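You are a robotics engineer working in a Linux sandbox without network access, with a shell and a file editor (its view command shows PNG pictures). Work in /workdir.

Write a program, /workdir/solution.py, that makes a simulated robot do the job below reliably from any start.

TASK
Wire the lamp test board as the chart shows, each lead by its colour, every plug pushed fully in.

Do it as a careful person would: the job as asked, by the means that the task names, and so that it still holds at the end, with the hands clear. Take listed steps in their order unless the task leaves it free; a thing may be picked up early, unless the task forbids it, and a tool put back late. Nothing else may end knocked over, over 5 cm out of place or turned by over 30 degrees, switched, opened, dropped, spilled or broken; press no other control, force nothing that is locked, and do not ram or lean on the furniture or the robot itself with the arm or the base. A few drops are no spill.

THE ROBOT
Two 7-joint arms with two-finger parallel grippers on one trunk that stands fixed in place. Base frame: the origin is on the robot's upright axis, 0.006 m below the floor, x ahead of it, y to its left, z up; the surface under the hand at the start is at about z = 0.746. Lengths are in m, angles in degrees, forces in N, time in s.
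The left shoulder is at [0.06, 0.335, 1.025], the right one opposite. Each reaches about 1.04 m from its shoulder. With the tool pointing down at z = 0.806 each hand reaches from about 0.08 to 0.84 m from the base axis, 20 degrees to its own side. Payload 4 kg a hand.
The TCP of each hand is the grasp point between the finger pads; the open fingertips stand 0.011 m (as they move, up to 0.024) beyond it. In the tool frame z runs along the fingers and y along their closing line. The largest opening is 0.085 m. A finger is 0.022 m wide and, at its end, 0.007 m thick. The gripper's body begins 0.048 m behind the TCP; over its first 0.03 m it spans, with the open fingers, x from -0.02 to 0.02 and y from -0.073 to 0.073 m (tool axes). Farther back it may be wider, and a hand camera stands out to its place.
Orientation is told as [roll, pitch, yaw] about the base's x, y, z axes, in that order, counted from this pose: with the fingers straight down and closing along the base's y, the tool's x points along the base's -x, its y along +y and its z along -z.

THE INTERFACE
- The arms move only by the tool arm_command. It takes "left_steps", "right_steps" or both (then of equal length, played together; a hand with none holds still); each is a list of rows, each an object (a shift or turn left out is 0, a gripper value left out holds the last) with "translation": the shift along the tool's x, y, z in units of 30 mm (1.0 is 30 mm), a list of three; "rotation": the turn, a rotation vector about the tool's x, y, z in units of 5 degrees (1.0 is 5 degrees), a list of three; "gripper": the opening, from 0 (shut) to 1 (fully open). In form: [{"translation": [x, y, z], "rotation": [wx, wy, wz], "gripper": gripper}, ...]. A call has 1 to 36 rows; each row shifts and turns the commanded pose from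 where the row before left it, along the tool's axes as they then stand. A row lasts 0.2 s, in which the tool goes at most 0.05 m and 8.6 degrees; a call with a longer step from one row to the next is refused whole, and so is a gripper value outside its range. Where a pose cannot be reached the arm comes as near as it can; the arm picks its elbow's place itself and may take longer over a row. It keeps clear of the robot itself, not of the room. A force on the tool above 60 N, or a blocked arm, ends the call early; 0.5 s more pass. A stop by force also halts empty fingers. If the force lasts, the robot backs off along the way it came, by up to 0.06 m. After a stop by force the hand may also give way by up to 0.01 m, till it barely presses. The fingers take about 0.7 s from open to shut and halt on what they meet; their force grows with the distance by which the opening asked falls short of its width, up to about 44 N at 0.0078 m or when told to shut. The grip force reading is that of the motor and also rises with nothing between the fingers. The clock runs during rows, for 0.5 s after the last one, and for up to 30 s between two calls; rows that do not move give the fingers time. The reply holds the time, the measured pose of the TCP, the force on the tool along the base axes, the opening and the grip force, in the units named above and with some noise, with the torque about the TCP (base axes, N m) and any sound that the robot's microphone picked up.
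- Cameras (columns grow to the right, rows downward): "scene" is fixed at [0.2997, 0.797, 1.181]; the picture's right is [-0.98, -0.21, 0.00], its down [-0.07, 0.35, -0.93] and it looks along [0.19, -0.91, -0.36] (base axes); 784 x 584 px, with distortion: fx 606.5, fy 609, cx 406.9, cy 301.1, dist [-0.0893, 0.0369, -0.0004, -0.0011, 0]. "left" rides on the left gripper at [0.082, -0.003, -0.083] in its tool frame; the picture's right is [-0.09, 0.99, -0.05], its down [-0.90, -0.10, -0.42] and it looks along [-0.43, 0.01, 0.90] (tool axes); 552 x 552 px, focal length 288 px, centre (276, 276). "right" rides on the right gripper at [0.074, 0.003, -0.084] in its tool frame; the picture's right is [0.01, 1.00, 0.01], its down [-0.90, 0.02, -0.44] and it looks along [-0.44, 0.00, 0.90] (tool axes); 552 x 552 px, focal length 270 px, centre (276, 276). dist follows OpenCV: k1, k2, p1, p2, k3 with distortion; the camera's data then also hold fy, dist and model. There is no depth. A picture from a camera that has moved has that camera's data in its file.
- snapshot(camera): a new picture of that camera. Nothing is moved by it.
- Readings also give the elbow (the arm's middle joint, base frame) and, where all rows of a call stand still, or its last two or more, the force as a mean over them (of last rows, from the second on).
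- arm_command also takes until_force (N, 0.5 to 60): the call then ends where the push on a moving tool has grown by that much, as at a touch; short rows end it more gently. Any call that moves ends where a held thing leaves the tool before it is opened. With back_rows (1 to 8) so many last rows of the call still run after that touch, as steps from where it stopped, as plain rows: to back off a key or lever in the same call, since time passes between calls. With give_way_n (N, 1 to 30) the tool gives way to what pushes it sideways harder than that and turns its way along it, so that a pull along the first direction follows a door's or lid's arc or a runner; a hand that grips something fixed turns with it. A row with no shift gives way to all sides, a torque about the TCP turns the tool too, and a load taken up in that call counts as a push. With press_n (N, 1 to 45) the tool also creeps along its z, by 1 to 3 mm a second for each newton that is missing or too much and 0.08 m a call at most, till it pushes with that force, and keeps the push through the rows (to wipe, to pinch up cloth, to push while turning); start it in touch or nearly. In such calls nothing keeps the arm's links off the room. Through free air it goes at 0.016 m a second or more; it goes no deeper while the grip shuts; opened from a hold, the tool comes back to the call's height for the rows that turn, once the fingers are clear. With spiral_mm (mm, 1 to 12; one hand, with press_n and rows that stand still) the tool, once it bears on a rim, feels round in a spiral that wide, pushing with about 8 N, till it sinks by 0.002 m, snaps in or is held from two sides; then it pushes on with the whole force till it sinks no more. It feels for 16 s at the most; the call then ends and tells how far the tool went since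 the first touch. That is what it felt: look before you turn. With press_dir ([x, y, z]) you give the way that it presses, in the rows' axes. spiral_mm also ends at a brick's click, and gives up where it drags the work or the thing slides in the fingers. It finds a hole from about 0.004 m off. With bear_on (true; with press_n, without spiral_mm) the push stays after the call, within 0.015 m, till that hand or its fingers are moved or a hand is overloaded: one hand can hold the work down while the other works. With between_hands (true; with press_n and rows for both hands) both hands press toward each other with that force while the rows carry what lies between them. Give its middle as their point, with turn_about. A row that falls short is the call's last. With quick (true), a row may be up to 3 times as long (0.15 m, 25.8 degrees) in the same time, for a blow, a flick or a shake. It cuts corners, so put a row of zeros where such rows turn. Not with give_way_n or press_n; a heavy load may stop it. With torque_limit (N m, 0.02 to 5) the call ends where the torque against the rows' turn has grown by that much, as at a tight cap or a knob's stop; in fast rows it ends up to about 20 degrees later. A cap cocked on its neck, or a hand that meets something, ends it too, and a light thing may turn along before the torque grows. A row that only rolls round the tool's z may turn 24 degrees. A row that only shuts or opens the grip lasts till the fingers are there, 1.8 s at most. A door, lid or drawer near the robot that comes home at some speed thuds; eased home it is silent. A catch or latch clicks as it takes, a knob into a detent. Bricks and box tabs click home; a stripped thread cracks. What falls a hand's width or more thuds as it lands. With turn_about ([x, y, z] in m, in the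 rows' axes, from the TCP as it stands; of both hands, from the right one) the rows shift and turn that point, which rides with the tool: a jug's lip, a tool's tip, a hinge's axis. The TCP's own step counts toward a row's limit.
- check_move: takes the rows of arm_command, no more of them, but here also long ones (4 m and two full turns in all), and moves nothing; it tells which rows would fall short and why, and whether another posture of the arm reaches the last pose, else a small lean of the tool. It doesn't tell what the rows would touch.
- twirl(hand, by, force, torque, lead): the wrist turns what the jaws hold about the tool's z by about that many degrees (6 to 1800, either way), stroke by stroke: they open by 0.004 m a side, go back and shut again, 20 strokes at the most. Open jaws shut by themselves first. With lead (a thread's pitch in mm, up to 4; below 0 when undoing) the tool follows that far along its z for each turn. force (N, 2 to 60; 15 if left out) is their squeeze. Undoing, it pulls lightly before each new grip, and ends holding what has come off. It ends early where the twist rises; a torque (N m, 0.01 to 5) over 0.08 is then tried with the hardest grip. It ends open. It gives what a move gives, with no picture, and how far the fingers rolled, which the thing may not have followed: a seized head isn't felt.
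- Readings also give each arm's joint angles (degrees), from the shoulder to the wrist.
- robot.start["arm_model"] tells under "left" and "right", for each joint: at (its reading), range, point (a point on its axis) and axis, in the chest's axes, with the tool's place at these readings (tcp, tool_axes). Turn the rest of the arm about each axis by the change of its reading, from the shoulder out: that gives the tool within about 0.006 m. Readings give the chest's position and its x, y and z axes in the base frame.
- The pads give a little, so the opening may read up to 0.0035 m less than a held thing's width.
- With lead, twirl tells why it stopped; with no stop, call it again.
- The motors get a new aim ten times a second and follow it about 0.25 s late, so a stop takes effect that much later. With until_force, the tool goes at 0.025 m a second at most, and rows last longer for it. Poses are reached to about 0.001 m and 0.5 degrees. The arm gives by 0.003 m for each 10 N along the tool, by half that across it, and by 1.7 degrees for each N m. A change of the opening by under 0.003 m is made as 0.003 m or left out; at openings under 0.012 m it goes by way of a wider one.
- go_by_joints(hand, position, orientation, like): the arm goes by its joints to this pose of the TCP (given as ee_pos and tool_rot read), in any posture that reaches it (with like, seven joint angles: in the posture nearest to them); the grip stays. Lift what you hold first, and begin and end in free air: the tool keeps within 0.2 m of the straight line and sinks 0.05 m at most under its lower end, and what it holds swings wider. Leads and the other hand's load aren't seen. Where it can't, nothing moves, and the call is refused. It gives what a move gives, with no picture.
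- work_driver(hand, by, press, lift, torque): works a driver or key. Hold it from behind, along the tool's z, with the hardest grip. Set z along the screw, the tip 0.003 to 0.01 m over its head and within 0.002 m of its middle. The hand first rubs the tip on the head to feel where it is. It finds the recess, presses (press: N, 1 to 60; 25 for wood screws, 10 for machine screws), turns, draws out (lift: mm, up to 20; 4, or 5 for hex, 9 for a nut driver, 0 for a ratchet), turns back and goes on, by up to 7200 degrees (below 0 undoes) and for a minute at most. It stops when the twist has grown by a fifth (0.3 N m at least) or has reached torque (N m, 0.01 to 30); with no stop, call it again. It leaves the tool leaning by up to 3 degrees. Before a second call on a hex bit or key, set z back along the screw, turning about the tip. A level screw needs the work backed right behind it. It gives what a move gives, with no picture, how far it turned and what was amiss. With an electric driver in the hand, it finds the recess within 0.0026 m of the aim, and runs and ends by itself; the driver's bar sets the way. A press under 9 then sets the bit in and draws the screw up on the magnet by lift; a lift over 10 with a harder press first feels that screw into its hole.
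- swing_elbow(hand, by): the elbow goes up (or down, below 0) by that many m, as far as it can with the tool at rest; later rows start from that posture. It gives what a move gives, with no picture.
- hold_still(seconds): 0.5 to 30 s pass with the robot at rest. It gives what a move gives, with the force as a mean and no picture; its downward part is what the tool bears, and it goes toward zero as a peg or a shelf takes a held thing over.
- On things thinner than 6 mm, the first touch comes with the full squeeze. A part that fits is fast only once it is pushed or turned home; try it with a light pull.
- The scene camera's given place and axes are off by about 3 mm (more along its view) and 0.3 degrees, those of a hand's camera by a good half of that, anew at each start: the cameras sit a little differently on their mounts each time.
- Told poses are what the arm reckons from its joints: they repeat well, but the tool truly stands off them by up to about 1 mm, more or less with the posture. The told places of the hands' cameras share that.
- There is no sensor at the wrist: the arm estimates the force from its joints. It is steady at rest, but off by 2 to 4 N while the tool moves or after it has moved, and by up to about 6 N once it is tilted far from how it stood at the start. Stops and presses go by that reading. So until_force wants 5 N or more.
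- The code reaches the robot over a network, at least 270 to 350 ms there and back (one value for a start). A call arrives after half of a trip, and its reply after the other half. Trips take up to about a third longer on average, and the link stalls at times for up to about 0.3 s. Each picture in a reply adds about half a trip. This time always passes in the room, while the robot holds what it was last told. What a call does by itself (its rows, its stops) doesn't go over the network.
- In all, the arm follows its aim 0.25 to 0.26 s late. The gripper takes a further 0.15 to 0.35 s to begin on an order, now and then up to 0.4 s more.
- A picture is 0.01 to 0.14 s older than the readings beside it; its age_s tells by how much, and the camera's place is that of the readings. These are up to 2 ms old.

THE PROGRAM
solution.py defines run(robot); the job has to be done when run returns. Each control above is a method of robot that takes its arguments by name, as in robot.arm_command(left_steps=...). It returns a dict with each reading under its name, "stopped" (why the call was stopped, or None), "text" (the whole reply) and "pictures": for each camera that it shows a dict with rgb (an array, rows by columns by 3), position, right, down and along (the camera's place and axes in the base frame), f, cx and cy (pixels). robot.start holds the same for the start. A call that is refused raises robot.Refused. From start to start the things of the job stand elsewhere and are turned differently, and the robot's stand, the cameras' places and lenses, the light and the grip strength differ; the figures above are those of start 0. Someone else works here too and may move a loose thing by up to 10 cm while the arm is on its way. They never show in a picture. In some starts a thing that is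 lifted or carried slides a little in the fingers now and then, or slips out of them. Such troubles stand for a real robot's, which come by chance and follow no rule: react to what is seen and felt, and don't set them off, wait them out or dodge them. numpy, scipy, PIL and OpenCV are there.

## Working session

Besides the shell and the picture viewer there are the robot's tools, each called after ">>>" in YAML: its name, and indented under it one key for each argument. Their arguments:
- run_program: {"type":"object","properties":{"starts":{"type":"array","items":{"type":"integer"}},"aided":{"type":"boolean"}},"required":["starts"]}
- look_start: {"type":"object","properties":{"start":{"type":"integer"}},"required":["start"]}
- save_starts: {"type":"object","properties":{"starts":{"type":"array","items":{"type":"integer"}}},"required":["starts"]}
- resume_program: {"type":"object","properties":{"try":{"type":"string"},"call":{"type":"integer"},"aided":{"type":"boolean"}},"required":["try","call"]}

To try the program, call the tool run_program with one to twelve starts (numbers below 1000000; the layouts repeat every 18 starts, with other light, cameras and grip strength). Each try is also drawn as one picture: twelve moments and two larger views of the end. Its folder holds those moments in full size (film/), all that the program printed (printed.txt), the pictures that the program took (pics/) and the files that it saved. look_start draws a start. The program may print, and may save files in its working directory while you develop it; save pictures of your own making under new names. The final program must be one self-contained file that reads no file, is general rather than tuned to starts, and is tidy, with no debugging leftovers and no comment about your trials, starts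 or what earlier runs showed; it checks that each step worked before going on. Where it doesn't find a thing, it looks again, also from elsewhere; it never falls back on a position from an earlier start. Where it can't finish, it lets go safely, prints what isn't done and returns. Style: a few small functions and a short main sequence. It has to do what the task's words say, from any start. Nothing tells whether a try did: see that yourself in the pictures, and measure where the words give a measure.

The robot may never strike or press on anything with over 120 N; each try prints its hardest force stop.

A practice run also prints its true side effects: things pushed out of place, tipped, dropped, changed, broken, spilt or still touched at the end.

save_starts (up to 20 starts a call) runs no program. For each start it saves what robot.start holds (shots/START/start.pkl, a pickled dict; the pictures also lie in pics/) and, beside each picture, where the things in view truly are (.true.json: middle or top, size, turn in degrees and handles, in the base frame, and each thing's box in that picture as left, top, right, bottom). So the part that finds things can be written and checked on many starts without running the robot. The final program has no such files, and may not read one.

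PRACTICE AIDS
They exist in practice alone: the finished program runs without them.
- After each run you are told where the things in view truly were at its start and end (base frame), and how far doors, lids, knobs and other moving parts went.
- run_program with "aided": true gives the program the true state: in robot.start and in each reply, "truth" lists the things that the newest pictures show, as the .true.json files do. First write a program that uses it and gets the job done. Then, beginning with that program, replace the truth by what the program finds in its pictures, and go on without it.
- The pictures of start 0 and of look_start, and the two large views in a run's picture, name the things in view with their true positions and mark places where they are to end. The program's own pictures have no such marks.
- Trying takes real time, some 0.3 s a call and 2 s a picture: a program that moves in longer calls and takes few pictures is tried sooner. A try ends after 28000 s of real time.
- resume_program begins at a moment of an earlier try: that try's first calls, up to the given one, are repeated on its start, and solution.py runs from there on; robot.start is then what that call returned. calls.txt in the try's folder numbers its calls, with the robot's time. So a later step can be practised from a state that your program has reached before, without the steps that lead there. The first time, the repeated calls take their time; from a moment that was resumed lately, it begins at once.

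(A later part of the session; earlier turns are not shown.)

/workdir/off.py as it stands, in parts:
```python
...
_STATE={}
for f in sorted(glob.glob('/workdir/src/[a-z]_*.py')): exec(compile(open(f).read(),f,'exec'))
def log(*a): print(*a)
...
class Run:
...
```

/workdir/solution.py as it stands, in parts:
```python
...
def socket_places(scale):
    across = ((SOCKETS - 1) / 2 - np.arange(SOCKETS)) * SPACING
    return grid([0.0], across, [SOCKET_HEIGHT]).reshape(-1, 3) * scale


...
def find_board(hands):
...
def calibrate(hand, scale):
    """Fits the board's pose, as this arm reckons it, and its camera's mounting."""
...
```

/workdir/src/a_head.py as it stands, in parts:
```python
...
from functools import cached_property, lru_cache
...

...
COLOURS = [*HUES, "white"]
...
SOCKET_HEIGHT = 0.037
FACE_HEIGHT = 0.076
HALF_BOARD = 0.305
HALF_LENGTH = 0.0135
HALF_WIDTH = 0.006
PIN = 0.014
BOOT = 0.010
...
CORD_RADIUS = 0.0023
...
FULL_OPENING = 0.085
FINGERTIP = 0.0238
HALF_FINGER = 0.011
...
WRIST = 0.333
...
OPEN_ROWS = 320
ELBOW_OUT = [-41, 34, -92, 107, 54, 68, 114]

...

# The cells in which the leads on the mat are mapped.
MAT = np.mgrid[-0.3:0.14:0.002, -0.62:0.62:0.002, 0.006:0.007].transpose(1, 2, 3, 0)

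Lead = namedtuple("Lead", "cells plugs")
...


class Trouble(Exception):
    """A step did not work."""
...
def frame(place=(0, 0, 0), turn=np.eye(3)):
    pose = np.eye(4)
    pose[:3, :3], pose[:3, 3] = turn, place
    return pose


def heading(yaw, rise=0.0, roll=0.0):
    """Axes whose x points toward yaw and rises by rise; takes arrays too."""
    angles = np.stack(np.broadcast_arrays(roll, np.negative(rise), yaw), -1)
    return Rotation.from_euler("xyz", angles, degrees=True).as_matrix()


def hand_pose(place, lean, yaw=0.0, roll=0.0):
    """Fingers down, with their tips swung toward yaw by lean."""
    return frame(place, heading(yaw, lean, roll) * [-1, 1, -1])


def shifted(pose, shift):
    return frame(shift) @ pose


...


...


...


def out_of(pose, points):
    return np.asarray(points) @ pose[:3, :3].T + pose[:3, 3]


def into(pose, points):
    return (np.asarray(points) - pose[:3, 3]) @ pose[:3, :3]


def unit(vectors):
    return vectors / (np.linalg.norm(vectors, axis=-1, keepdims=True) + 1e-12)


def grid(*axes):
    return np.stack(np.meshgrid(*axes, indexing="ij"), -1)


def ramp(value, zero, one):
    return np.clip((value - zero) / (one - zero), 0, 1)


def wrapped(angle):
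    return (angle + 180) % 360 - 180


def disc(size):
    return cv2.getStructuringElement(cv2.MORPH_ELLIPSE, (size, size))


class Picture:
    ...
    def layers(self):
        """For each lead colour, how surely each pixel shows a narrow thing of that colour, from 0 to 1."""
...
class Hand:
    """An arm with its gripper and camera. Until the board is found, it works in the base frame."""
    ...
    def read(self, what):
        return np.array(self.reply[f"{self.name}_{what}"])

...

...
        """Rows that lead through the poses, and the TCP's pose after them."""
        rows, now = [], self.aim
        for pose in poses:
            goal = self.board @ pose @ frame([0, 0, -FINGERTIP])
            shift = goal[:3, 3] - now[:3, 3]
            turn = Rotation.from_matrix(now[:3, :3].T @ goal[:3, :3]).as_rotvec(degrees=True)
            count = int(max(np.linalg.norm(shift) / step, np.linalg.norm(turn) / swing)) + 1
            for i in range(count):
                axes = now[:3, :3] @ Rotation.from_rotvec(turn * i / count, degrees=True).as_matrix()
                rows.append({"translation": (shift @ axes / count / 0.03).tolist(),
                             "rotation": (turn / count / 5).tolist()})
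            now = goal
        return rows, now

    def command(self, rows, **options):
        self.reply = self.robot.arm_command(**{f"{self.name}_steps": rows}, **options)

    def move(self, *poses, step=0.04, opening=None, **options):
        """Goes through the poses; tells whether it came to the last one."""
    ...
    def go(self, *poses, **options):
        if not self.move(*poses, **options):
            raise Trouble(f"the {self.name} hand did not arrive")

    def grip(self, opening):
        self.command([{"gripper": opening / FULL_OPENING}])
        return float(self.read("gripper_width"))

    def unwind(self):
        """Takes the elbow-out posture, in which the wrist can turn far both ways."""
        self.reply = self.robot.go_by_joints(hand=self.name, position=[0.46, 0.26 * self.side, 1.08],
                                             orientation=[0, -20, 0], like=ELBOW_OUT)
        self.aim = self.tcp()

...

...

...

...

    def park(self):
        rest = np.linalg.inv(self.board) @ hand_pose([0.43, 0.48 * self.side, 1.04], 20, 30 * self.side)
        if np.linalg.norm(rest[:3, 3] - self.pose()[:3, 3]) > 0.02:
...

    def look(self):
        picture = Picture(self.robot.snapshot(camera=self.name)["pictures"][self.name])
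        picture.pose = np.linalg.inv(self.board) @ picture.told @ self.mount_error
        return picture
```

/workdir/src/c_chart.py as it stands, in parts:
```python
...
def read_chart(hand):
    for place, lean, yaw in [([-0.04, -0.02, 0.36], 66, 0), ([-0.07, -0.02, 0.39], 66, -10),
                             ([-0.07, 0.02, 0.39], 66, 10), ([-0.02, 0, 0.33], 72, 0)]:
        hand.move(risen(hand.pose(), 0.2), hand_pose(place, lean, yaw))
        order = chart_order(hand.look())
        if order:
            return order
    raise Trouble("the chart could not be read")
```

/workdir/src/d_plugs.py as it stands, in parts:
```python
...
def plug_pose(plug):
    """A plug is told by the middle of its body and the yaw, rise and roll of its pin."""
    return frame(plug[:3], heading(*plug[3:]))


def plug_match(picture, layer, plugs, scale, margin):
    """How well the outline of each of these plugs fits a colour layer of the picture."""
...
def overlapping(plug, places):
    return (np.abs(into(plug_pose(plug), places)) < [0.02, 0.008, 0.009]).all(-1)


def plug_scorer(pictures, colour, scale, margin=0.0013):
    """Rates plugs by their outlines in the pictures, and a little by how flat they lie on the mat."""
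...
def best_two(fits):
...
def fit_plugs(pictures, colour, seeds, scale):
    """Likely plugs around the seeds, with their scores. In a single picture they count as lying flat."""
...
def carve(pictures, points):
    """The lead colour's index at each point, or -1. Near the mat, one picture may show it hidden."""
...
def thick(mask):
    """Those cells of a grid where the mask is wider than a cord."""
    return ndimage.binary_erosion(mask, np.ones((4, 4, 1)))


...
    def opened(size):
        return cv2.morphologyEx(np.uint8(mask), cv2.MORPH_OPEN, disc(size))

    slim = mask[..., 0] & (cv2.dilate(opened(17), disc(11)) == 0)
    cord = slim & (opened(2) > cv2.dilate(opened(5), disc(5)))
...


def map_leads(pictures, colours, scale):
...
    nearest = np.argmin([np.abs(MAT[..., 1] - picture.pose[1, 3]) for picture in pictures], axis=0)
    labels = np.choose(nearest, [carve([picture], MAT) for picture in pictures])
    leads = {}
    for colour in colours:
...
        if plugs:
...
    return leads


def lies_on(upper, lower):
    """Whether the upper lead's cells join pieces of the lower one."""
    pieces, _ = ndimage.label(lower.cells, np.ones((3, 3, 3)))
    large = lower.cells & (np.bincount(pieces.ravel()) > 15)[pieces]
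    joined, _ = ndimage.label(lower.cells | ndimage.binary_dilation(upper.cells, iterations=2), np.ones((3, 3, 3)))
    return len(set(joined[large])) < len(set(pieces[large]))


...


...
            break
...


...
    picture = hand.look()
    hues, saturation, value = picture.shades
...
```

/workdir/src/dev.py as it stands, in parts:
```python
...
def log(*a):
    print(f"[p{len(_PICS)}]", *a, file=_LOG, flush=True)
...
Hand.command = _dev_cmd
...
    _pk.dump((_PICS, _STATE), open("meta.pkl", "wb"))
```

View /workdir/v/a.png

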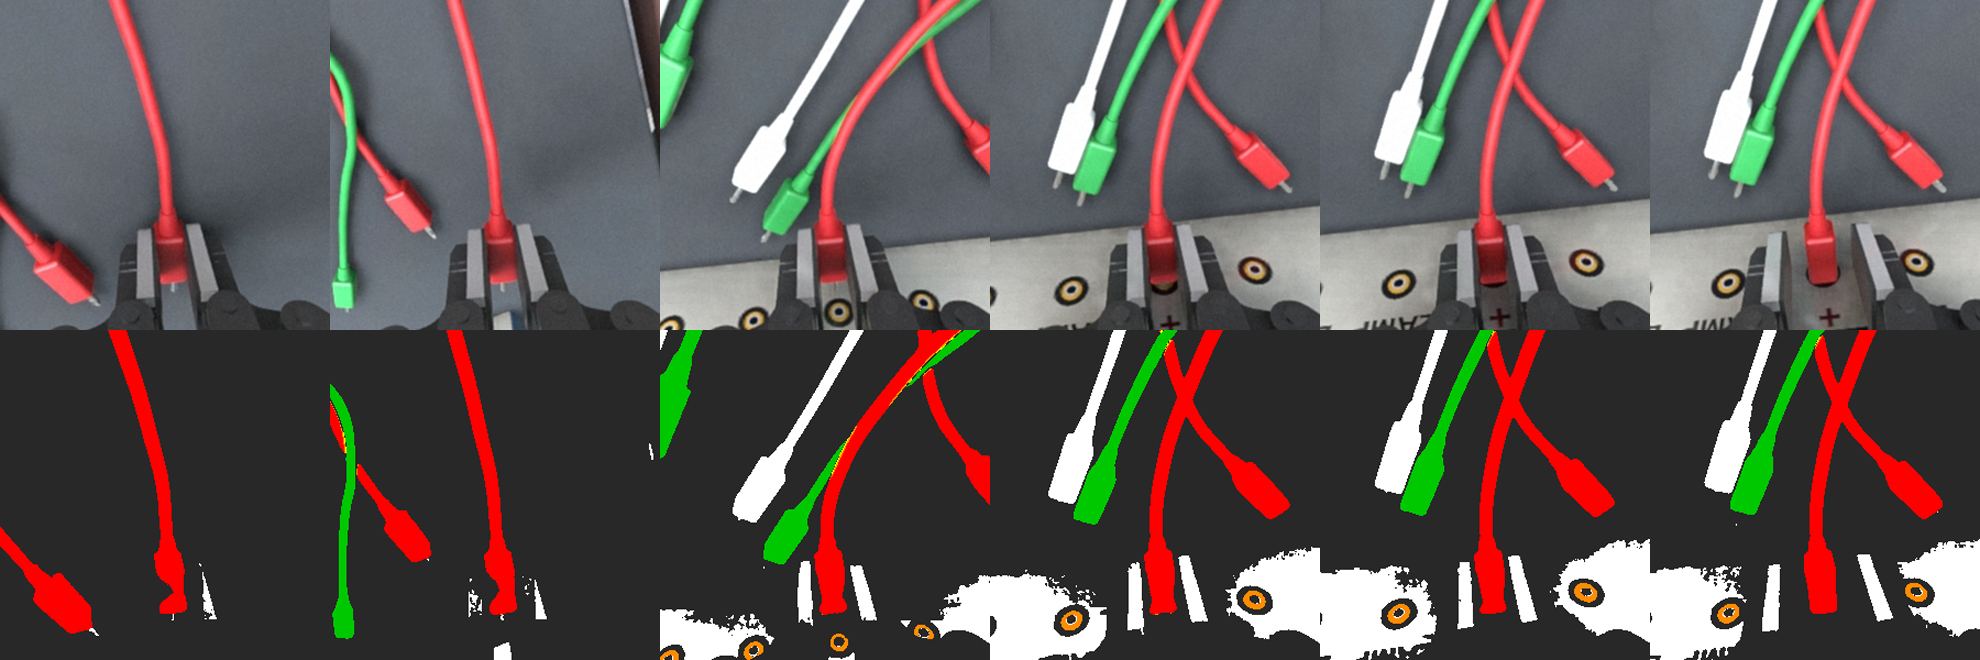

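```bash
cd /workdir && python3 - <<'E'
s=open('src/d_plugs.py').read()
a=s.index('def lead_cells'); b=s.index('def lies_on')
s=s[:a]+'''def corded_groups(mask):
    """Numbers those groups of cells of a flat grid that hold some length of cord."""
    def opened(size):
        return cv2.morphologyEx(np.uint8(mask), cv2.MORPH_OPEN, disc(size))

    slim = mask[..., 0] & (cv2.dilate(opened(17), disc(11)) == 0)
    cord = slim & (opened(2) > cv2.dilate(opened(5), disc(5)))
    groups, count = ndimage.label(cv2.dilate(np.uint8(slim), disc(15)))
    return (groups * slim * (np.bincount(groups[cord], minlength=count + 1) > 20)[groups])[..., None]


def map_leads(pictures, colours, scale):
    """For each colour that is found, the cells of the mat that its lead covers and its plugs."""
    nearest = np.argmin([np.abs(MAT[..., 1] - picture.pose[1, 3]) for picture in pictures], axis=0)
    labels = np.choose(nearest, [carve([picture], MAT) for picture in pictures])
    leads = {}
    for colour in colours:
        groups = corded_groups(labels == COLOURS.index(colour))
        log("lead", colour)
        plugs = best_two([fit for i, picture in enumerate(pictures)
                          for fit in fit_plugs([picture], colour, MAT[thick(groups) & (nearest == i)], scale)])
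        if plugs:
            own = [groups[overlapping(plug, MAT)].max(initial=0) for plug in plugs]
            leads[colour] = Lead(np.isin(groups, own) & (groups > 0), plugs)
    return leads


'''+s[b:]
s+='''def scan(hand, colour, place, scale):
    """Looks closely at a place from three sides: the plugs of that colour and all that lies there."""
    pictures = []
    for side in np.copysign(1, hand.pose()[1, 3] - place[1]) * np.array([1, 0, -1]):
        x, y = place[0] + (-0.05 if side else 0.03), place[1] + 0.075 * side
        low = side and (x < -0.07 or abs(y) > HALF_BOARD + 0.1)
        hand.travel(hand_pose([x, y, 0.1 if low else 0.19], 10 * abs(side), -22 * side), opening=FULL_OPENING)
        pictures.append(hand.look())
    span = np.arange(-0.12, 0.12, 0.002)
    points = grid(place[0] + span - 0.02, place[1] + span, np.arange(0.002, 0.07, 0.002))
    labels = carve(pictures, points)
    own = labels == COLOURS.index(colour)
    in_sockets = (points[..., 0] > -0.034) & (points[..., 2] > 0.022) & (np.abs(points[..., 1]) < HALF_BOARD)
    plugs = best_two(fit_plugs(pictures, colour, points[thick(own) & ~in_sockets], scale))
    # Carving leaves a ridge on top of each thing, so the topmost layer is dropped.
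    solid = (labels >= 0) & (np.roll(labels, -1, axis=2) >= 0)
    return Sight(pictures, plugs, points[solid], own[solid])


def trace_cord(points, start, direction, length):
    """Places and directions every 5 mm along the cord that runs through the points."""
    stations, place, missed = [], start, 0
    for _ in range(int(length / 0.005)):
        step = 0.005 * direction
        near = points[np.linalg.norm(points - place - step, axis=1) < 0.006] - place - step
        missed = 0 if len(near) >= 3 else missed + 1
        if missed > 4:
            break
        if not missed:
            step = step + near.mean(0) - (near.mean(0) @ direction) * direction
            direction = unit(direction + 0.5 * unit(step))
            stations.append((place + step, direction))
        place = place + step
    return stations


def held_plug(hand, colour, hold, scale):
    """Measures the plug's pose in the fingers, starting from the last known one."""
    picture = hand.look()
    hues, saturation, value = picture.shades
    if colour == "white":
        layer = ramp(value, 0.8, 2.0) * ramp(saturation, 0.3, 0.15)
    else:
        layer = ramp(saturation, 0.15, 0.45) * ramp(value, 0.3, 0.7) * (hues == COLOURS.index(colour))
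        layer = np.maximum(layer, picture.layers[colour])
    guess = hand.pose() @ hold
    start = np.array([*guess[:3, 3], 0, np.degrees(np.arcsin(guess[2, 0])), 0])

    def score(plugs):
        strayed = np.abs(plugs - start) @ [2, 10, 6, 0, 0.002, 0]
        return plug_match(picture, layer, plugs, scale, 0.001) - strayed

    quality, plug = climb(score, start, [0.004, 0.0007, 0.003, 0, 10, 0], rounds=14)
    log("  held", round(quality, 2), (plug * [1e3, 1e3, 1e3, 1, 1, 1]).round(1), "d", ((plug - start) * [1e3, 1e3, 1e3, 1, 1, 1]).round(1)); note("held", picture.index, colour, start, plug)
    if quality < 0.45:
        raise Trouble(f"no {colour} plug is seen in the fingers")
    return np.linalg.inv(hand.pose()) @ plug_pose(plug)


'''
open('src/d_plugs.py','w').write(s)

s=open('src/a_head.py').read()
s=s.replace('-0.3:0.08:0.002','-0.3:0.14:0.002').replace('''Lead = namedtuple("Lead", "cells plugs")
''','''Lead = namedtuple("Lead", "cells plugs")
Sight = namedtuple("Sight", "pictures plugs points own")
Grasp = namedtuple("Grasp", "cost pose opening target")
''')
a=s.index('    def park(self)'); b=s.index('    def look(self)')
s=s[:a]+'''    def force(self):
        return self.read("ft_force") @ self.board[:3, :3]

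    def reaches(self, *poses):
        rows, _ = self.rows(poses, 1.0, 360)
        return "fall short" not in self.robot.check_move(**{f"{self.name}_steps": rows})["text"]

    def strain(self, pose):
        """How far a pose lies outside the arm's easy reach; 0 inside it, about 1 at the limit."""
        told = self.board @ pose
        arm = out_of(told, [0, 0, -WRIST]) - np.multiply(SHOULDER, [1, self.side, 1])
        twist = wrapped(yaw_of(told[:3, 1]) - 90 - yaw_of(arm)) * self.side
        return max(0, (abs(np.linalg.norm(arm) - 0.485) - 0.18) / 0.04, (-twist - 55) / 20)

    def travel(self, pose, **options):
        """Goes to the pose on a way above the leads and, where need be, above the board."""
        ends = self.pose(), pose
        height = 0.19 if max(end[0, 3] for end in ends) > -0.012 else 0.1
        return self.move(*(risen(end, height) for end in ends if end[2, 3] < height - 0.005), pose, **options)

    def park(self):
        rest = np.linalg.inv(self.board) @ hand_pose([0.43, 0.48 * self.side, 1.04], 20, 30 * self.side)
        if np.linalg.norm(rest[:3, 3] - self.pose()[:3, 3]) > 0.02:
            self.travel(rest, opening=FULL_OPENING)

'''+s[b:]
s=s.replace('def rows(self, poses, step):','def rows(self, poses, step, swing=7):').replace('np.linalg.norm(turn) / 7))','np.linalg.norm(turn) / swing))')
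s=s.replace('WRIST = 0.333\n','WRIST = 0.333\nSHOULDER = [0.06, 0.335, 1.025]\n')
s=s.replace('''def out_of(pose''','''def risen(pose, height):
    """The pose, drawn away from the board and up to at least that height."""
    climb = max(height - pose[2, 3], 0)
    return shifted(pose, [-np.clip(pose[0, 3] + 0.07, 0, climb / 2), 0, climb])


def backed(pose, way):
    """A hand's pose, drawn back along its fingers."""
    return pose @ frame([0, 0, -way])


def yaw_of(direction):
    return np.degrees(np.arctan2(direction[1], direction[0]))


def out_of(pose''')
open('src/a_head.py','w').write(s)
s=open('src/c_chart.py').read()
s=s.replace('hand.move(hand.risen(0.2), hand_pose','hand.move(risen(hand.pose(), 0.2), hand_pose')
open('src/c_chart.py','w').write(s)
E
cat > src/e_grasp.py <<'E'
# ---------------------------------------------------------------- taking hold

def hits_board(pose, opening):
    """Whether the gripper would touch the board or the parts on top of it."""
    hull = [[a * half_x, b * (half_y + opening / 2), -back]
            for (back, half_x, half_y), a, b in product(GRIPPER_HULL, (-1, 1), (-1, 0, 1))]
    x, y, z = out_of(pose, hull).T
    inside = (x > -0.004) & (z < FACE_HEIGHT + 0.005) | (x > 0.012) & (z < 0.16)
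    return (inside & (np.abs(y) < HALF_BOARD + 0.008)).any()


def fit_fingers(pose, half, things, target):
    """The best grasp at this pose, each finger keeping the gap with which it meets least on its way in."""
    local = into(pose, things)
    passed = (np.abs(local[:, 0]) < HALF_FINGER + 0.001) & (local[:, 2] < 0)
    local, things = local[passed], things[passed]
    plugged_in = (things[:, 0] > -0.037) & (np.abs(things[:, 2] - SOCKET_HEIGHT) < 0.008)
    firm = np.where(plugged_in, 5, np.where(things[:, 2] > 0.018, 0.3, 1))
    gaps = np.array([[0.0015], [0.0025], [0.004], [0.006]])
    cost, chosen = 0, []
    for side in (1, -1):
        beyond = side * local[:, 1] - half - gaps
        trapped = (side * local[:, 1] >= 0) & (beyond < 0)
        landed = (beyond >= 0) * ramp(beyond, FINGER_END + 0.002, FINGER_END - 0.001)
        wedged = (beyond >= 0) & (beyond < FINGER_END - 0.4 * local[:, 2])
        costs = (trapped + firm * landed + np.where(plugged_in, 2, 0.04) * wedged).sum(1) / 20 + [1, 0.4, 0.1, 0]
        cost += costs.min()
        chosen.append(gaps[costs.argmin(), 0])
    pose, opening = pose @ frame([0, (chosen[0] - chosen[1]) / 2, 0]), 2 * half + sum(chosen)
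    return Grasp(cost + 100 * hits_board(pose, opening), pose, opening, target)


def tip_height(lean, clearance):
    """The fingertips' height at which their lower corner keeps this clearance from the mat."""
    return clearance + HALF_FINGER * abs(np.sin(np.radians(lean)))


def plug_grasps(hand, sight, plug, scale):
    """Ways to take a plug by its body. Fingers that are set askew turn it as they shut."""
    along, across, _ = into(frame(plug[:3], heading(plug[3])), sight.points).T
    width = np.interp(along, [-0.06, -0.03, -0.019, -0.017, 0.017, 0.018], [12, 7, 6.5, 9, 9, 0]) / 1000
    itself = sight.own & (np.abs(across) < width) & (sight.points[:, 2] < plug[2] + 0.02)
    pin = (along > 0.01) & (along < 0.03) & (np.abs(across) < 0.003) & (sight.points[:, 2] < plug[2] + 0.006)
    things = sight.points[~itself & ~pin & (np.hypot(along, across) < 0.07)]
    grasps = []
    for skew, back, lean, up in product((0, -10, 10, -22, 22, -35, 35), (0.004, 0.001, 0.008, 0.011),
                                        (16, 9, 26), (0, 0.004)):
        x, y, z = out_of(plug_pose(plug), [-back, 0, 0])
        lean = lean + np.clip(plug[4], -20, 15)
        pose = hand_pose([x, y, max(z - 0.006, tip_height(lean, 0.0008)) + up], lean, plug[3] + skew)
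        turn = np.radians(abs(skew))
        half = scale * HALF_WIDTH * (1 / np.cos(turn) + 0.4 * abs(np.sin(np.radians(2 * plug[5]))))
        grasp = fit_fingers(pose, half + HALF_FINGER * np.tan(turn), things, plug)
        awkward = abs(skew) / 25 + 130 * abs(back - 0.004) + abs(lean - plug[4] - 16) / 30 + 300 * up
        grasps.append(grasp._replace(cost=grasp.cost + awkward + 2 * hand.strain(pose) ** 2))
    return grasps


def cord_grasps(hand, sight, plug):
    """Ways to pinch the cord a little behind a plug."""
    pose = plug_pose(plug)
    stations = trace_cord(sight.points[sight.own], out_of(pose, [-HALF_LENGTH - BOOT, 0, 0]), -pose[:3, 0], 0.13)
    if not stations:
        return []
    squash = [1, 1, 0.5]
    line = np.array([out_of(pose, [-HALF_LENGTH - BOOT / 2, 0, 0])] + [place for place, _ in stations])
    itself = sight.own & (cKDTree(line * squash).query(sight.points * squash)[0] < 0.0058)
    grasps = []
    for (place, direction), skew, lean in product(stations[1:-2], (0, -15, 15), (2, 12)):
        yaw = wrapped(2 * yaw_of(direction)) / 2 + skew
        pinch = hand_pose([*place[:2], max(place[2] - 0.009, tip_height(lean, -0.0005))], lean, yaw)
        half = CORD_RADIUS + 0.001 + HALF_FINGER * np.tan(np.radians(abs(skew)))
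        grasp = fit_fingers(pinch, half, sight.points[~itself], plug)
        awkward = abs(skew) / 40 + lean / 25 + 20 * np.linalg.norm(place - plug[:3])
        grasps.append(grasp._replace(cost=grasp.cost + awkward + 2 * hand.strain(pinch) ** 2))
    return grasps


def easiest(hand, grasps, limit):
    """The cheapest grasp under the limit that the arm reaches, or None."""
    for grasp in sorted(grasps, key=lambda grasp: grasp.cost)[:24:3]:
        log("  grasp", round(grasp.cost, 2), (grasp.pose[:3, 3] * 1000).round(1), "yaw", round(yaw_of(grasp.pose[:3, 1]) - 90), "open", round(grasp.opening * 1000, 1))
        if grasp.cost > limit:
            break
        if hand.reaches(backed(grasp.pose, 0.06), grasp.pose):
            return grasp
    return None


def shut_on(hand, grasp):
    """Lowers the open fingers into the grasp, shuts them and tells their opening."""
    hand.move(backed(grasp.pose, 0.012), step=0.01, until_force=15)
    if not hand.move(grasp.pose, step=0.003, until_force=8) and hand.pose()[2, 3] > grasp.pose[2, 3] + 0.0055:
        raise Trouble("the fingers came down on something")
    return hand.grip(0)


def take_plug(hand, sight, grasp, colour, scale):
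    """Takes the plug after a last look at it; tells its pose in the fingers."""
    hand.travel(backed(grasp.pose, 0.055), opening=grasp.opening)
    picture = hand.look()
    before = np.median([plug_scorer([p], colour, scale)(grasp.target[None]) for p in sight.pictures])
    quality, plug = climb(plug_scorer([picture], colour, scale), grasp.target, [0.001, 0.001, 0, 2, 0, 0], rounds=5)
    drift = into(plug_pose(grasp.target), plug[:3])
    log("  last look", round(before, 2), round(quality, 2), (drift * 1000).round(1)); note("grasp", picture.index, colour, tuple(grasp))
    if quality < 0.45 * before or abs(drift[1]) > 0.003:
        raise Trouble(f"the {colour} plug is no longer where it was seen")
    width = shut_on(hand, grasp._replace(pose=grasp.pose @ frame([0, drift[1] / 2, 0])))
    if not 0.009 < width < 0.0138:
        raise Trouble(f"the fingers did not shut on the {colour} plug alone")
    x, _, z = into(hand.pose(), grasp.target[:3])
    lying = frame(out_of(hand.pose(), [x, 0, z]), heading(yaw_of(hand.pose()[:3, 1]) - 90, plug[4]))
    return np.linalg.inv(hand.pose()) @ lying


def let_go(hand, opening=0.022):
    hand.grip(max(opening, hand.read("gripper_width") + 0.008))
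    hand.move(backed(hand.pose(), 0.06), step=0.015)


def set_down(hand):
    """Lowers what the fingers may hold and leaves it there."""
    if hand.read("grip_force") > 10 and hand.read("gripper_width") > 0.002:
        x, _, z = hand.pose()[:3, 3]
        away = shifted(hand.pose(), [min(-0.07 - x, 0) if z > 0.02 else 0, 0, 0])
        hand.move(away, shifted(away, [0, 0, min(0.008 - z, 0)]), step=0.01, until_force=12)
    if hand.pose()[2, 3] < 0.06:
        let_go(hand)


def roomy_shift(sight, grasp, anchor):
    """The shift and turn that bring the grasp's plug to the most room; anchor is its mate's place."""
    plug = grasp.target
    along, across, _ = into(plug_pose(plug), sight.points).T
    itself = sight.own & (np.abs(across) < 0.009) & (along < 0.02)
    others = cKDTree(np.vstack([sight.points[~itself, :2], [[1, 1]]]))
    pivot = frame(grasp.pose[:3, 3])
    turn = pivot @ frame(turn=heading(np.clip(-wrapped(plug[3]) / 2, -50, 50))) @ np.linalg.inv(pivot)

    def merit(shift):
        body = out_of(shift @ plug_pose(plug), np.outer([-0.02, -0.01, 0, 0.01], [1, 0, 0]))
        room = min(others.query(body[:, :2])[0].min(), 0.03)
        x, y = body[2, :2]
        stretch = 0 if anchor is None else max(abs(y - anchor[1]) - 0.085, 0)
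        return room - max(x + 0.045, 0) - max(-0.15 - x, 0) / 2 - stretch - 0.1 * np.hypot(x - plug[0], y - plug[1])

    return max((shifted(turn, [x, y, 0]) for x in (-0.06, -0.03, -0.015, 0, 0.03) for y in np.arange(-0.08, 0.081, 0.01)
                if np.hypot(x, y) > 0.025), key=merit)


def move_aside(hand, sight, grasp, anchor):
    """Pinches the lead and lays its plug down where there is more room."""
    hand.travel(backed(grasp.pose, 0.055), opening=grasp.opening)
    note("grasp", hand.look().index, "cord", tuple(grasp))
    if shut_on(hand, grasp) < 0.001:
        raise Trouble("the fingers missed the cord")
    start = hand.pose()
    goal = roomy_shift(sight, grasp, anchor) @ start
    log("  aside", (start[:3, 3] * 1000).round(), (goal[:3, 3] * 1000).round())
    hand.move(*(shifted(pose, [0, 0, 0.018]) for pose in (start, goal)), shifted(goal, [0, 0, 0.003]),
              step=0.01, until_force=10)
    let_go(hand, 0.015)


E
cat > src/f_insert.py <<'E'
# ---------------------------------------------------------------- plugging in

def before_socket(socket, hold, gap, scale):
    """The hand's pose that holds the plug in line with the socket, its pin's tip this gap short of the face."""
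    return frame(socket - [gap + scale * (HALF_LENGTH + PIN), 0, 0]) @ np.linalg.inv(hold)


def haul(hand, *poses):
    """Carries the plug through the poses, and stops if its lead catches."""
    arrived = hand.move(*poses, step=0.02, until_force=12)
    if hand.read("gripper_width") < 0.008:
        raise Trouble("the plug slipped out of the fingers")
    if not arrived and hand.reply["stopped"]:
        raise Trouble("the lead is caught")


def carry(hand, socket, hold, landing, scale):
    """Brings the plug before its socket. Given a landing, the hanging mate is laid down at that y on the way."""
    ready = before_socket(socket, hold, 0.02, scale)
    if landing is None:
        haul(hand, backed(hand.pose(), 0.03), risen(hand.pose(), 0.075), risen(ready, 0.075), ready)
        return
    aloft = frame([-0.07, landing, HANGING], ready[:3, :3])
    haul(hand, backed(hand.pose(), 0.03), risen(hand.pose(), HANGING))
    hand.move(aloft, step=0.012)
    hand.move(shifted(aloft, [0, 0, -0.15]), risen(ready, 0.075), ready, step=0.012)


def push(hand, way, relief=(0, 0)):
    """Shifts the commanded pose toward the board, and tells whether a snap was heard."""
    goal = shifted(np.linalg.inv(hand.board) @ hand.aim @ frame([0, 0, FINGERTIP]), [way, *relief])
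    rows, hand.aim = hand.rows([goal], 0.002)
    hand.command(rows + [{}, {}])
    return "snap" in hand.reply["text"] or "click" in hand.reply["text"]


def pin_depth(hand, hold, scale):
    return out_of(hand.pose() @ hold, [scale * (HALF_LENGTH + PIN), 0, 0])[0]


def find_hole(hand, socket, hold, scale):
    """Sets the pin into the socket, trying a little to each side where it meets the rim."""
    for y, z in [(0, 0), (0, 1), (0, -1), (1, 0), (-1, 0)]:
        start = before_socket(socket + 0.003 * np.array([0, y, z]), hold, 0.004, scale)
        hand.go(start, step=0.006)
        snapped = push(hand, 0.013)
        log("  probe", y, z, round(pin_depth(hand, hold, scale) * 1000, 1), hand.force().round(1))
        if snapped or pin_depth(hand, hold, scale) > 0.0035:
            return snapped
        hand.move(start, step=0.004)
    raise Trouble("the pin did not find its socket")


def press_home(hand):
    """Pushes harder step by step, giving way sideways, till the plug snaps in."""
    for _ in range(14):
        force = hand.force()
        if -force[0] > FIRMEST:
            break
        if push(hand, 0.004, np.clip(force[1:] * 0.00015, -0.001, 0.001)):
            return True
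    return False


def ease_off(hand):
    """Takes the push off the fingers without drawing them back."""
    hand.move(hand.pose(), step=0.005)


def plug_in(hand, colour, socket, hold, scale):
    hold = held_plug(hand, colour, hold, scale)
    home = find_hole(hand, socket, hold, scale) or press_home(hand)
    log("  HOME" if home else "  NOT HOME", colour, round(pin_depth(hand, hold, scale) * 1000, 1), hand.force().round(1))
    ease_off(hand)
    let_go(hand)
    note("after", hand.look().index, colour)
    return home


E
cat > src/g_main.py <<'E'
# ---------------------------------------------------------------- the job

class Bench:
    """The hands, the chart and the sockets that are done."""

    def __init__(self, robot):
        self.hands = [Hand(robot, name) for name in ("left", "right")]
        self.scale, self.chart, self.done = 1.0, (), set()
        self.setbacks = dict.fromkeys(COLOURS, 0)

    @property
    def sockets(self):
        return socket_places(self.scale)

    def open_sockets(self, colour):
        return [i for i, name in enumerate(self.chart) if name == colour and i not in self.done]

    def hand_for(self, *spots):
        """The hand that is better placed for these spots (x, y, yaw); the other one makes room."""
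        def effort(hand):
            poses = [hand_pose([x, y, 0.02], 15, yaw) for x, y, yaw in spots]
            return sum(hand.strain(pose) ** 2 - hand.side * (hand.board @ pose)[1, 3] for pose in poses)

        hand, other = sorted(self.hands, key=effort)
        other.park()
        return hand


def get_bearings(bench):
    for hand in bench.hands:
        hand.unwind()
    board, scale = find_board(bench.hands)
    scales = []
    for hand in bench.hands:
        hand.board = board
    for hand, other in (bench.hands, bench.hands[::-1]):
        other.park()
        scales.append(calibrate(hand, scale))
    bench.scale = np.mean(scales)
    _STATE["scale"] = bench.scale
    bench.chart = read_chart(bench.hand_for((-0.05, 0, 0)))


def survey(bench, colours):
    """Maps these leads from above, and from other places if a plug is missing."""
    leads = {}
    for x, stops in [(-0.11, (0.39, 0.13, -0.13, -0.39)), (-0.03, (-0.48, -0.24, 0, 0.24, 0.48))]:
        pictures = []
        for y in stops:
            hand = bench.hand_for((x, y, 0))
            hand.travel(hand_pose([x, y, 0.24], 0), opening=FULL_OPENING)
            pictures.append(hand.look())
        leads.update(map_leads(pictures, colours, bench.scale))
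        if len(leads) == len(colours):
            break
    return leads


def landings(bench, leads, colour, wired):
    """Rates the ways to begin a lead: (cost, first socket, side on which the mate lands, its y)."""
    row = bench.sockets[:, 1]
    taken = row[[name in wired for name in bench.chart]]
    strip = (MAT[..., 0] > -0.085) & (MAT[..., 0] < 0)
    loose = np.concatenate([[1]] + [MAT[lead.cells & strip, 1] for name, lead in leads.items()
                                    if name != colour and name not in wired])
    ways = []
    for (first, second), side, way in product(permutations(bench.open_sockets(colour)), (1, -1), (0.05, 0.065, 0.08)):
        y = row[first] + side * way
        crowded = ramp(np.abs(taken - y), 0.065, 0.02).sum() + ramp(np.abs(loose - y).min(), 0.05, 0.015)
        twisted = side * (row[second] - row[first]) < 0
        ways.append((1.5 * crowded + 0.8 * twisted + 5 * abs(way - 0.065), first, side, y))
    return sorted(ways)


def next_colour(bench, leads):
    """The lead that begins the order with the least dragging, covering and crowding."""
    under = {(a, b): a != b and lies_on(leads[b], leads[a]) for a, b in product(leads, repeat=2)}

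    def cost(colour, wired):
        left, right = bench.sockets[bench.open_sockets(colour), 1]
        others = [name for name in leads if name != colour and name not in wired]
        covered = sum(ramp(abs(y - (left + right) / 2) - (left - right) / 2, 0.03, 0.01) * ramp(x, -0.21, -0.17)
                      for name in others for x, y, *_ in leads[name].plugs)
        return landings(bench, leads, colour, wired)[0][0] + covered + 3 * sum(under[colour, name] for name in others)

    @lru_cache(None)
    def rest(wired):
        return min((cost(name, wired) + rest(wired | {name}) for name in leads if name not in wired), default=0)

    wired = frozenset(bench.chart[i] for i in bench.done)
    return min(leads, key=lambda name: cost(name, wired) + rest(wired | {name}) + bench.setbacks[name] // 3 * 3)


def seat_plug(bench, colour, near, choose):
    """Puts one loose plug of the colour into its socket, or else makes it easier to take.

    near is where such plugs were last seen; choose tells for a plug among them its cost, its socket and
    its mate's landing. Returns where to look next.
    """
    middle = np.mean(near, axis=0)
    hand = bench.hand_for((*middle[:2], np.clip(middle[3], -70, 70)),
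                          (-0.02, bench.sockets[choose(near[0], near)[1], 1], 0))
    sight = scan(hand, colour, middle, bench.scale)
    note("scan", sight.pictures[0].index, colour, middle, sight.plugs)
    if not sight.plugs:
        raise Trouble(f"no loose {colour} plug is seen")
    grasps = [grasp._replace(cost=grasp.cost + min(choose(plug, sight.plugs)[0], 2)) for plug in sight.plugs
              for grasp in plug_grasps(hand, sight, plug, bench.scale) if grasp.cost < 3.5]
    grasp = easiest(hand, grasps, 6)
    if not grasp:
        pinch = easiest(hand, [grasp for plug in sight.plugs for grasp in cord_grasps(hand, sight, plug)], 20)
        if not pinch:
            raise Trouble(f"the {colour} lead can't be taken")
        mates = [plug for plug in sight.plugs if plug is not pinch.target]
        mates += [bench.sockets[i] for i in bench.done if bench.chart[i] == colour]
        move_aside(hand, sight, pinch, mates[-1] if mates else None)
        return sight.plugs
    _, socket, landing = choose(grasp.target, sight.plugs)
    log("TAKE", colour, hand.name, "socket", socket, "landing", landing)
    hold = take_plug(hand, sight, grasp, colour, bench.scale)
    carry(hand, bench.sockets[socket], hold, landing, bench.scale)
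    plug_in(hand, colour, bench.sockets[socket], hold, bench.scale)
    bench.done.add(socket)
    return []


def find_mate(bench, colour):
    """The loose plug of a lead whose other plug is in."""
    y = next(bench.sockets[i, 1] for i in bench.done if bench.chart[i] == colour)
    for x, aside in [(-0.05, 0), (-0.09, 0.1), (-0.09, -0.1)]:
        hand = bench.hand_for((x, y + aside, 0))
        hand.travel(hand_pose([x, y + aside, 0.2], 0), opening=FULL_OPENING)
        lead = map_leads([hand.look()], [colour], bench.scale).get(colour)
        plugs = [plug for plug in lead.plugs if np.hypot(plug[0], plug[1] - y) > 0.02] if lead else []
        if plugs:
            return plugs[:1]
    return [np.array([-0.05, y, 0, 0, 0, 0])]


def wire_lead(bench, colour, leads):
    def first(plug, plugs):
        ways = landings(bench, leads, colour, {bench.chart[i] for i in bench.done})
        side = sum(into(plug_pose(plug), other[:3])[1] for other in plugs)
        cost, socket, _, landing = next(way for way in ways if way[2] * side >= 0)
        return cost - ways[0][0], socket, landing

    def second(plug, plugs):
        return 0, bench.open_sockets(colour)[0], None

    near = leads[colour].plugs if colour in leads else []
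    for _ in range(8):
        left = len(bench.open_sockets(colour))
        if not left:
            return
        near = seat_plug(bench, colour, near or find_mate(bench, colour), first if left == 2 else second)
    raise Trouble(f"the {colour} plug did not come free")


def wire_board(bench):
    for _ in range(14):
        begun = [name for name in COLOURS if len(bench.open_sockets(name)) == 1 and bench.setbacks[name] < 3]
        loose = [name for name in COLOURS if len(bench.open_sockets(name)) == 2]
        leads = {} if begun or not loose else survey(bench, loose)
        if not begun and not leads:
            return
        colour = begun[0] if begun else next_colour(bench, leads)
        log("LEAD", colour)
        try:
            wire_lead(bench, colour, leads)
        except Trouble as trouble:
            log("TROUBLE", trouble); print(trouble)
            bench.setbacks[colour] += 1
            for hand in bench.hands:
                set_down(hand)


def run(robot):
    bench = Bench(robot)
    get_bearings(bench)
    wire_board(bench)
    for y in (0.15, -0.15):
        hand = bench.hand_for((-0.1, y, 0)); hand.travel(hand_pose([-0.06, y, 0.16], 0), opening=FULL_OPENING); note("final", hand.look().index, "")
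    for hand in bench.hands:
        hand.park()
    print("done", len(bench.done))
E
python3 - <<'E'
s=open('/workdir/src/a_head.py').read()
s=s.replace('from itertools import product','from itertools import permutations, product')
s=s.replace('HALF_FINGER = 0.011\n','''HALF_FINGER = 0.011
FINGER_END = 0.007
# Way back from the fingertips, and the shut gripper's half sizes there.
GRIPPER_HULL = [(0, 0.011, 0.007), (0.035, 0.011, 0.018), (0.05, 0.018, 0.028), (0.07, 0.02, 0.046),
                (0.095, 0.02, 0.06), (0.115, 0.038, 0.05), (0.16, 0.045, 0.045)]
''')
s=s.replace('''ELBOW_OUT = [-41, 34, -92, 107, 54, 68, 114]
''','''ELBOW_OUT = [-41, 34, -92, 107, 54, 68, 114]

HANGING = 0.36  # A lead that is held this high hangs clear of the others.
FIRMEST = 48  # N
''')
open('/workdir/src/a_head.py','w').write(s)
s=open('/workdir/src/dev.py').read()
s+='''def note(*a):
    _STATE.setdefault("notes", []).append(a)
    _pk.dump((_PICS, _STATE), open("meta.pkl", "wb"))
'''
open('/workdir/src/dev.py','w').write(s)
s=open('/workdir/off.py').read()
s=s.replace('def log(*a): print(*a)','def log(*a): print(*a)\ndef note(*a): pass')
open('/workdir/off.py','w').write(s)
E
cat > build.sh <<'E'
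cd /workdir && cat src/[a-z]_*.py src/dev.py > solution.py && python3 -c "import ast;ast.parse(open('solution.py').read())" && wc -l solution.py
E
sh build.sh; python3 -m pyflakes solution.py 2>&1 | head
```

```text
1106 solution.py
python3.13: No module named pyflakes
```

>>> run_program:
  starts: [27,22]

```text
start 27: the program ran to its end; ended at 1586 s after 751 calls; force stops 0; side effects: none; picture: runs/009_start27/film.png
truly, at the start (base frame, m): red lead middle [0.423, 0.329, 0.744]; red plug middle [0.505, 0.375, 0.747], turned -96.0 degrees; red plug middle [0.526, 0.307, 0.747], turned -94.0 degrees; green lead middle [0.435, 0.255, 0.744]; green plug middle [0.535, 0.24, 0.747], turned -108.0 degrees; green plug middle [0.518, 0.218, 0.747], turned -103.0 degrees; white lead middle [0.409, 0.175, 0.744]; white plug middle [0.508, 0.153, 0.747], turned -112.0 degrees; white plug middle [0.488, 0.129, 0.747], turned -103.0 degrees; yellow lead middle [0.436, 0.098, 0.744]; yellow plug middle [0.535, 0.077, 0.747], turned -131.0 degrees; yellow plug middle [0.505, 0.042, 0.747], turned -131.0 degrees; purple lead middle [0.351, 0.03, 0.744]; purple plug middle [0.445, 0.002, 0.747], turned -119.0 degrees; purple plug middle [0.424, -0.036, 0.747], turned -122.0 degrees; orange lead middle [0.399, -0.066, 0.744]
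truly, at the end (base frame, m): red lead middle [0.545, 0.156, 0.751]; red plug middle [0.626, 0.197, 0.749], turned -111.0 degrees; red plug middle [0.645, 0.099, 0.749], turned -110.0 degrees; green lead middle [0.612, 0.288, 0.76]; green plug middle [0.706, 0.297, 0.777], turned -99.0 degrees; green plug middle [0.703, 0.257, 0.777], turned -99.0 degrees; white lead middle [0.549, 0.141, 0.746]; white plug middle [0.657, 0.146, 0.747], turned -108.0 degrees; white plug middle [0.61, 0.055, 0.748], turned -123.0 degrees; yellow lead middle [0.517, 0.196, 0.744]; yellow plug middle [0.615, 0.183, 0.747], turned -132.0 degrees; yellow plug middle [0.578, 0.121, 0.747], turned -141.0 degrees; purple lead middle [0.53, -0.055, 0.744]; purple plug middle [0.636, -0.053, 0.747], turned -104.0 degrees; purple plug middle [0.599, -0.129, 0.748], turned -117.0 degrees; orange lead middle [0.518, -0.185, 0.745]
the right hand did not arrive
the pin did not find its socket
the pin did not find its socket
done 14

start 22: the program ran to its end; ended at 1471 s after 718 calls; force stops 0; side effects: none; picture: runs/009_start22/film.png
truly, at the start (base frame, m): red lead middle [0.624, 0.281, 0.743]; red plug middle [0.719, 0.241, 0.747], turned -128.0 degrees; red plug middle [0.671, 0.192, 0.747], turned -137.0 degrees; green lead middle [0.494, 0.168, 0.743]; green plug middle [0.57, 0.118, 0.747], turned -152.0 degrees; green plug middle [0.559, 0.095, 0.747], turned -139.0 degrees; white lead middle [0.36, 0.023, 0.743]; white plug middle [0.452, 0.015, 0.747], turned -107.0 degrees; white plug middle [0.442, -0.044, 0.747], turned -109.0 degrees; yellow lead middle [0.391, -0.093, 0.743]; yellow plug middle [0.49, -0.087, 0.747], turned -101.0 degrees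; yellow plug middle [0.481, -0.133, 0.747], turned -101.0 degrees; purple lead middle [0.441, -0.181, 0.743]; purple plug middle [0.537, -0.149, 0.747], turned -80.0 degrees; purple plug middle [0.537, -0.192, 0.747], turned -84.0 degrees; orange lead middle [0.286, -0.316, 0.743]
truly, at the end (base frame, m): red lead middle [0.539, -0.055, 0.749]; red plug middle [0.635, -0.046, 0.748], turned -87.0 degrees; red plug middle [0.576, 0.028, 0.748], turned -17.0 degrees; green lead middle [0.591, 0.107, 0.752]; green plug middle [0.691, 0.107, 0.778], turned -106.0 degrees; green plug middle [0.677, 0.072, 0.747], turned -97.0 degrees; white lead middle [0.498, -0.127, 0.749]; white plug middle [0.581, -0.07, 0.748], turned -65.0 degrees; white plug middle [0.6, -0.155, 0.749], turned -85.0 degrees; yellow lead middle [0.534, -0.006, 0.744]; yellow plug middle [0.639, -0.024, 0.747], turned -114.0 degrees; yellow plug middle [0.577, -0.104, 0.747], turned -144.0 degrees; purple lead middle [0.495, -0.238, 0.744]; purple plug middle [0.6, -0.252, 0.747], turned -112.0 degrees; purple plug middle [0.554, -0.321, 0.747], turned -126.0 degrees; orange lead middle [0.464, -0.39, 0.754]
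the pin did not find its socket
done 14
```

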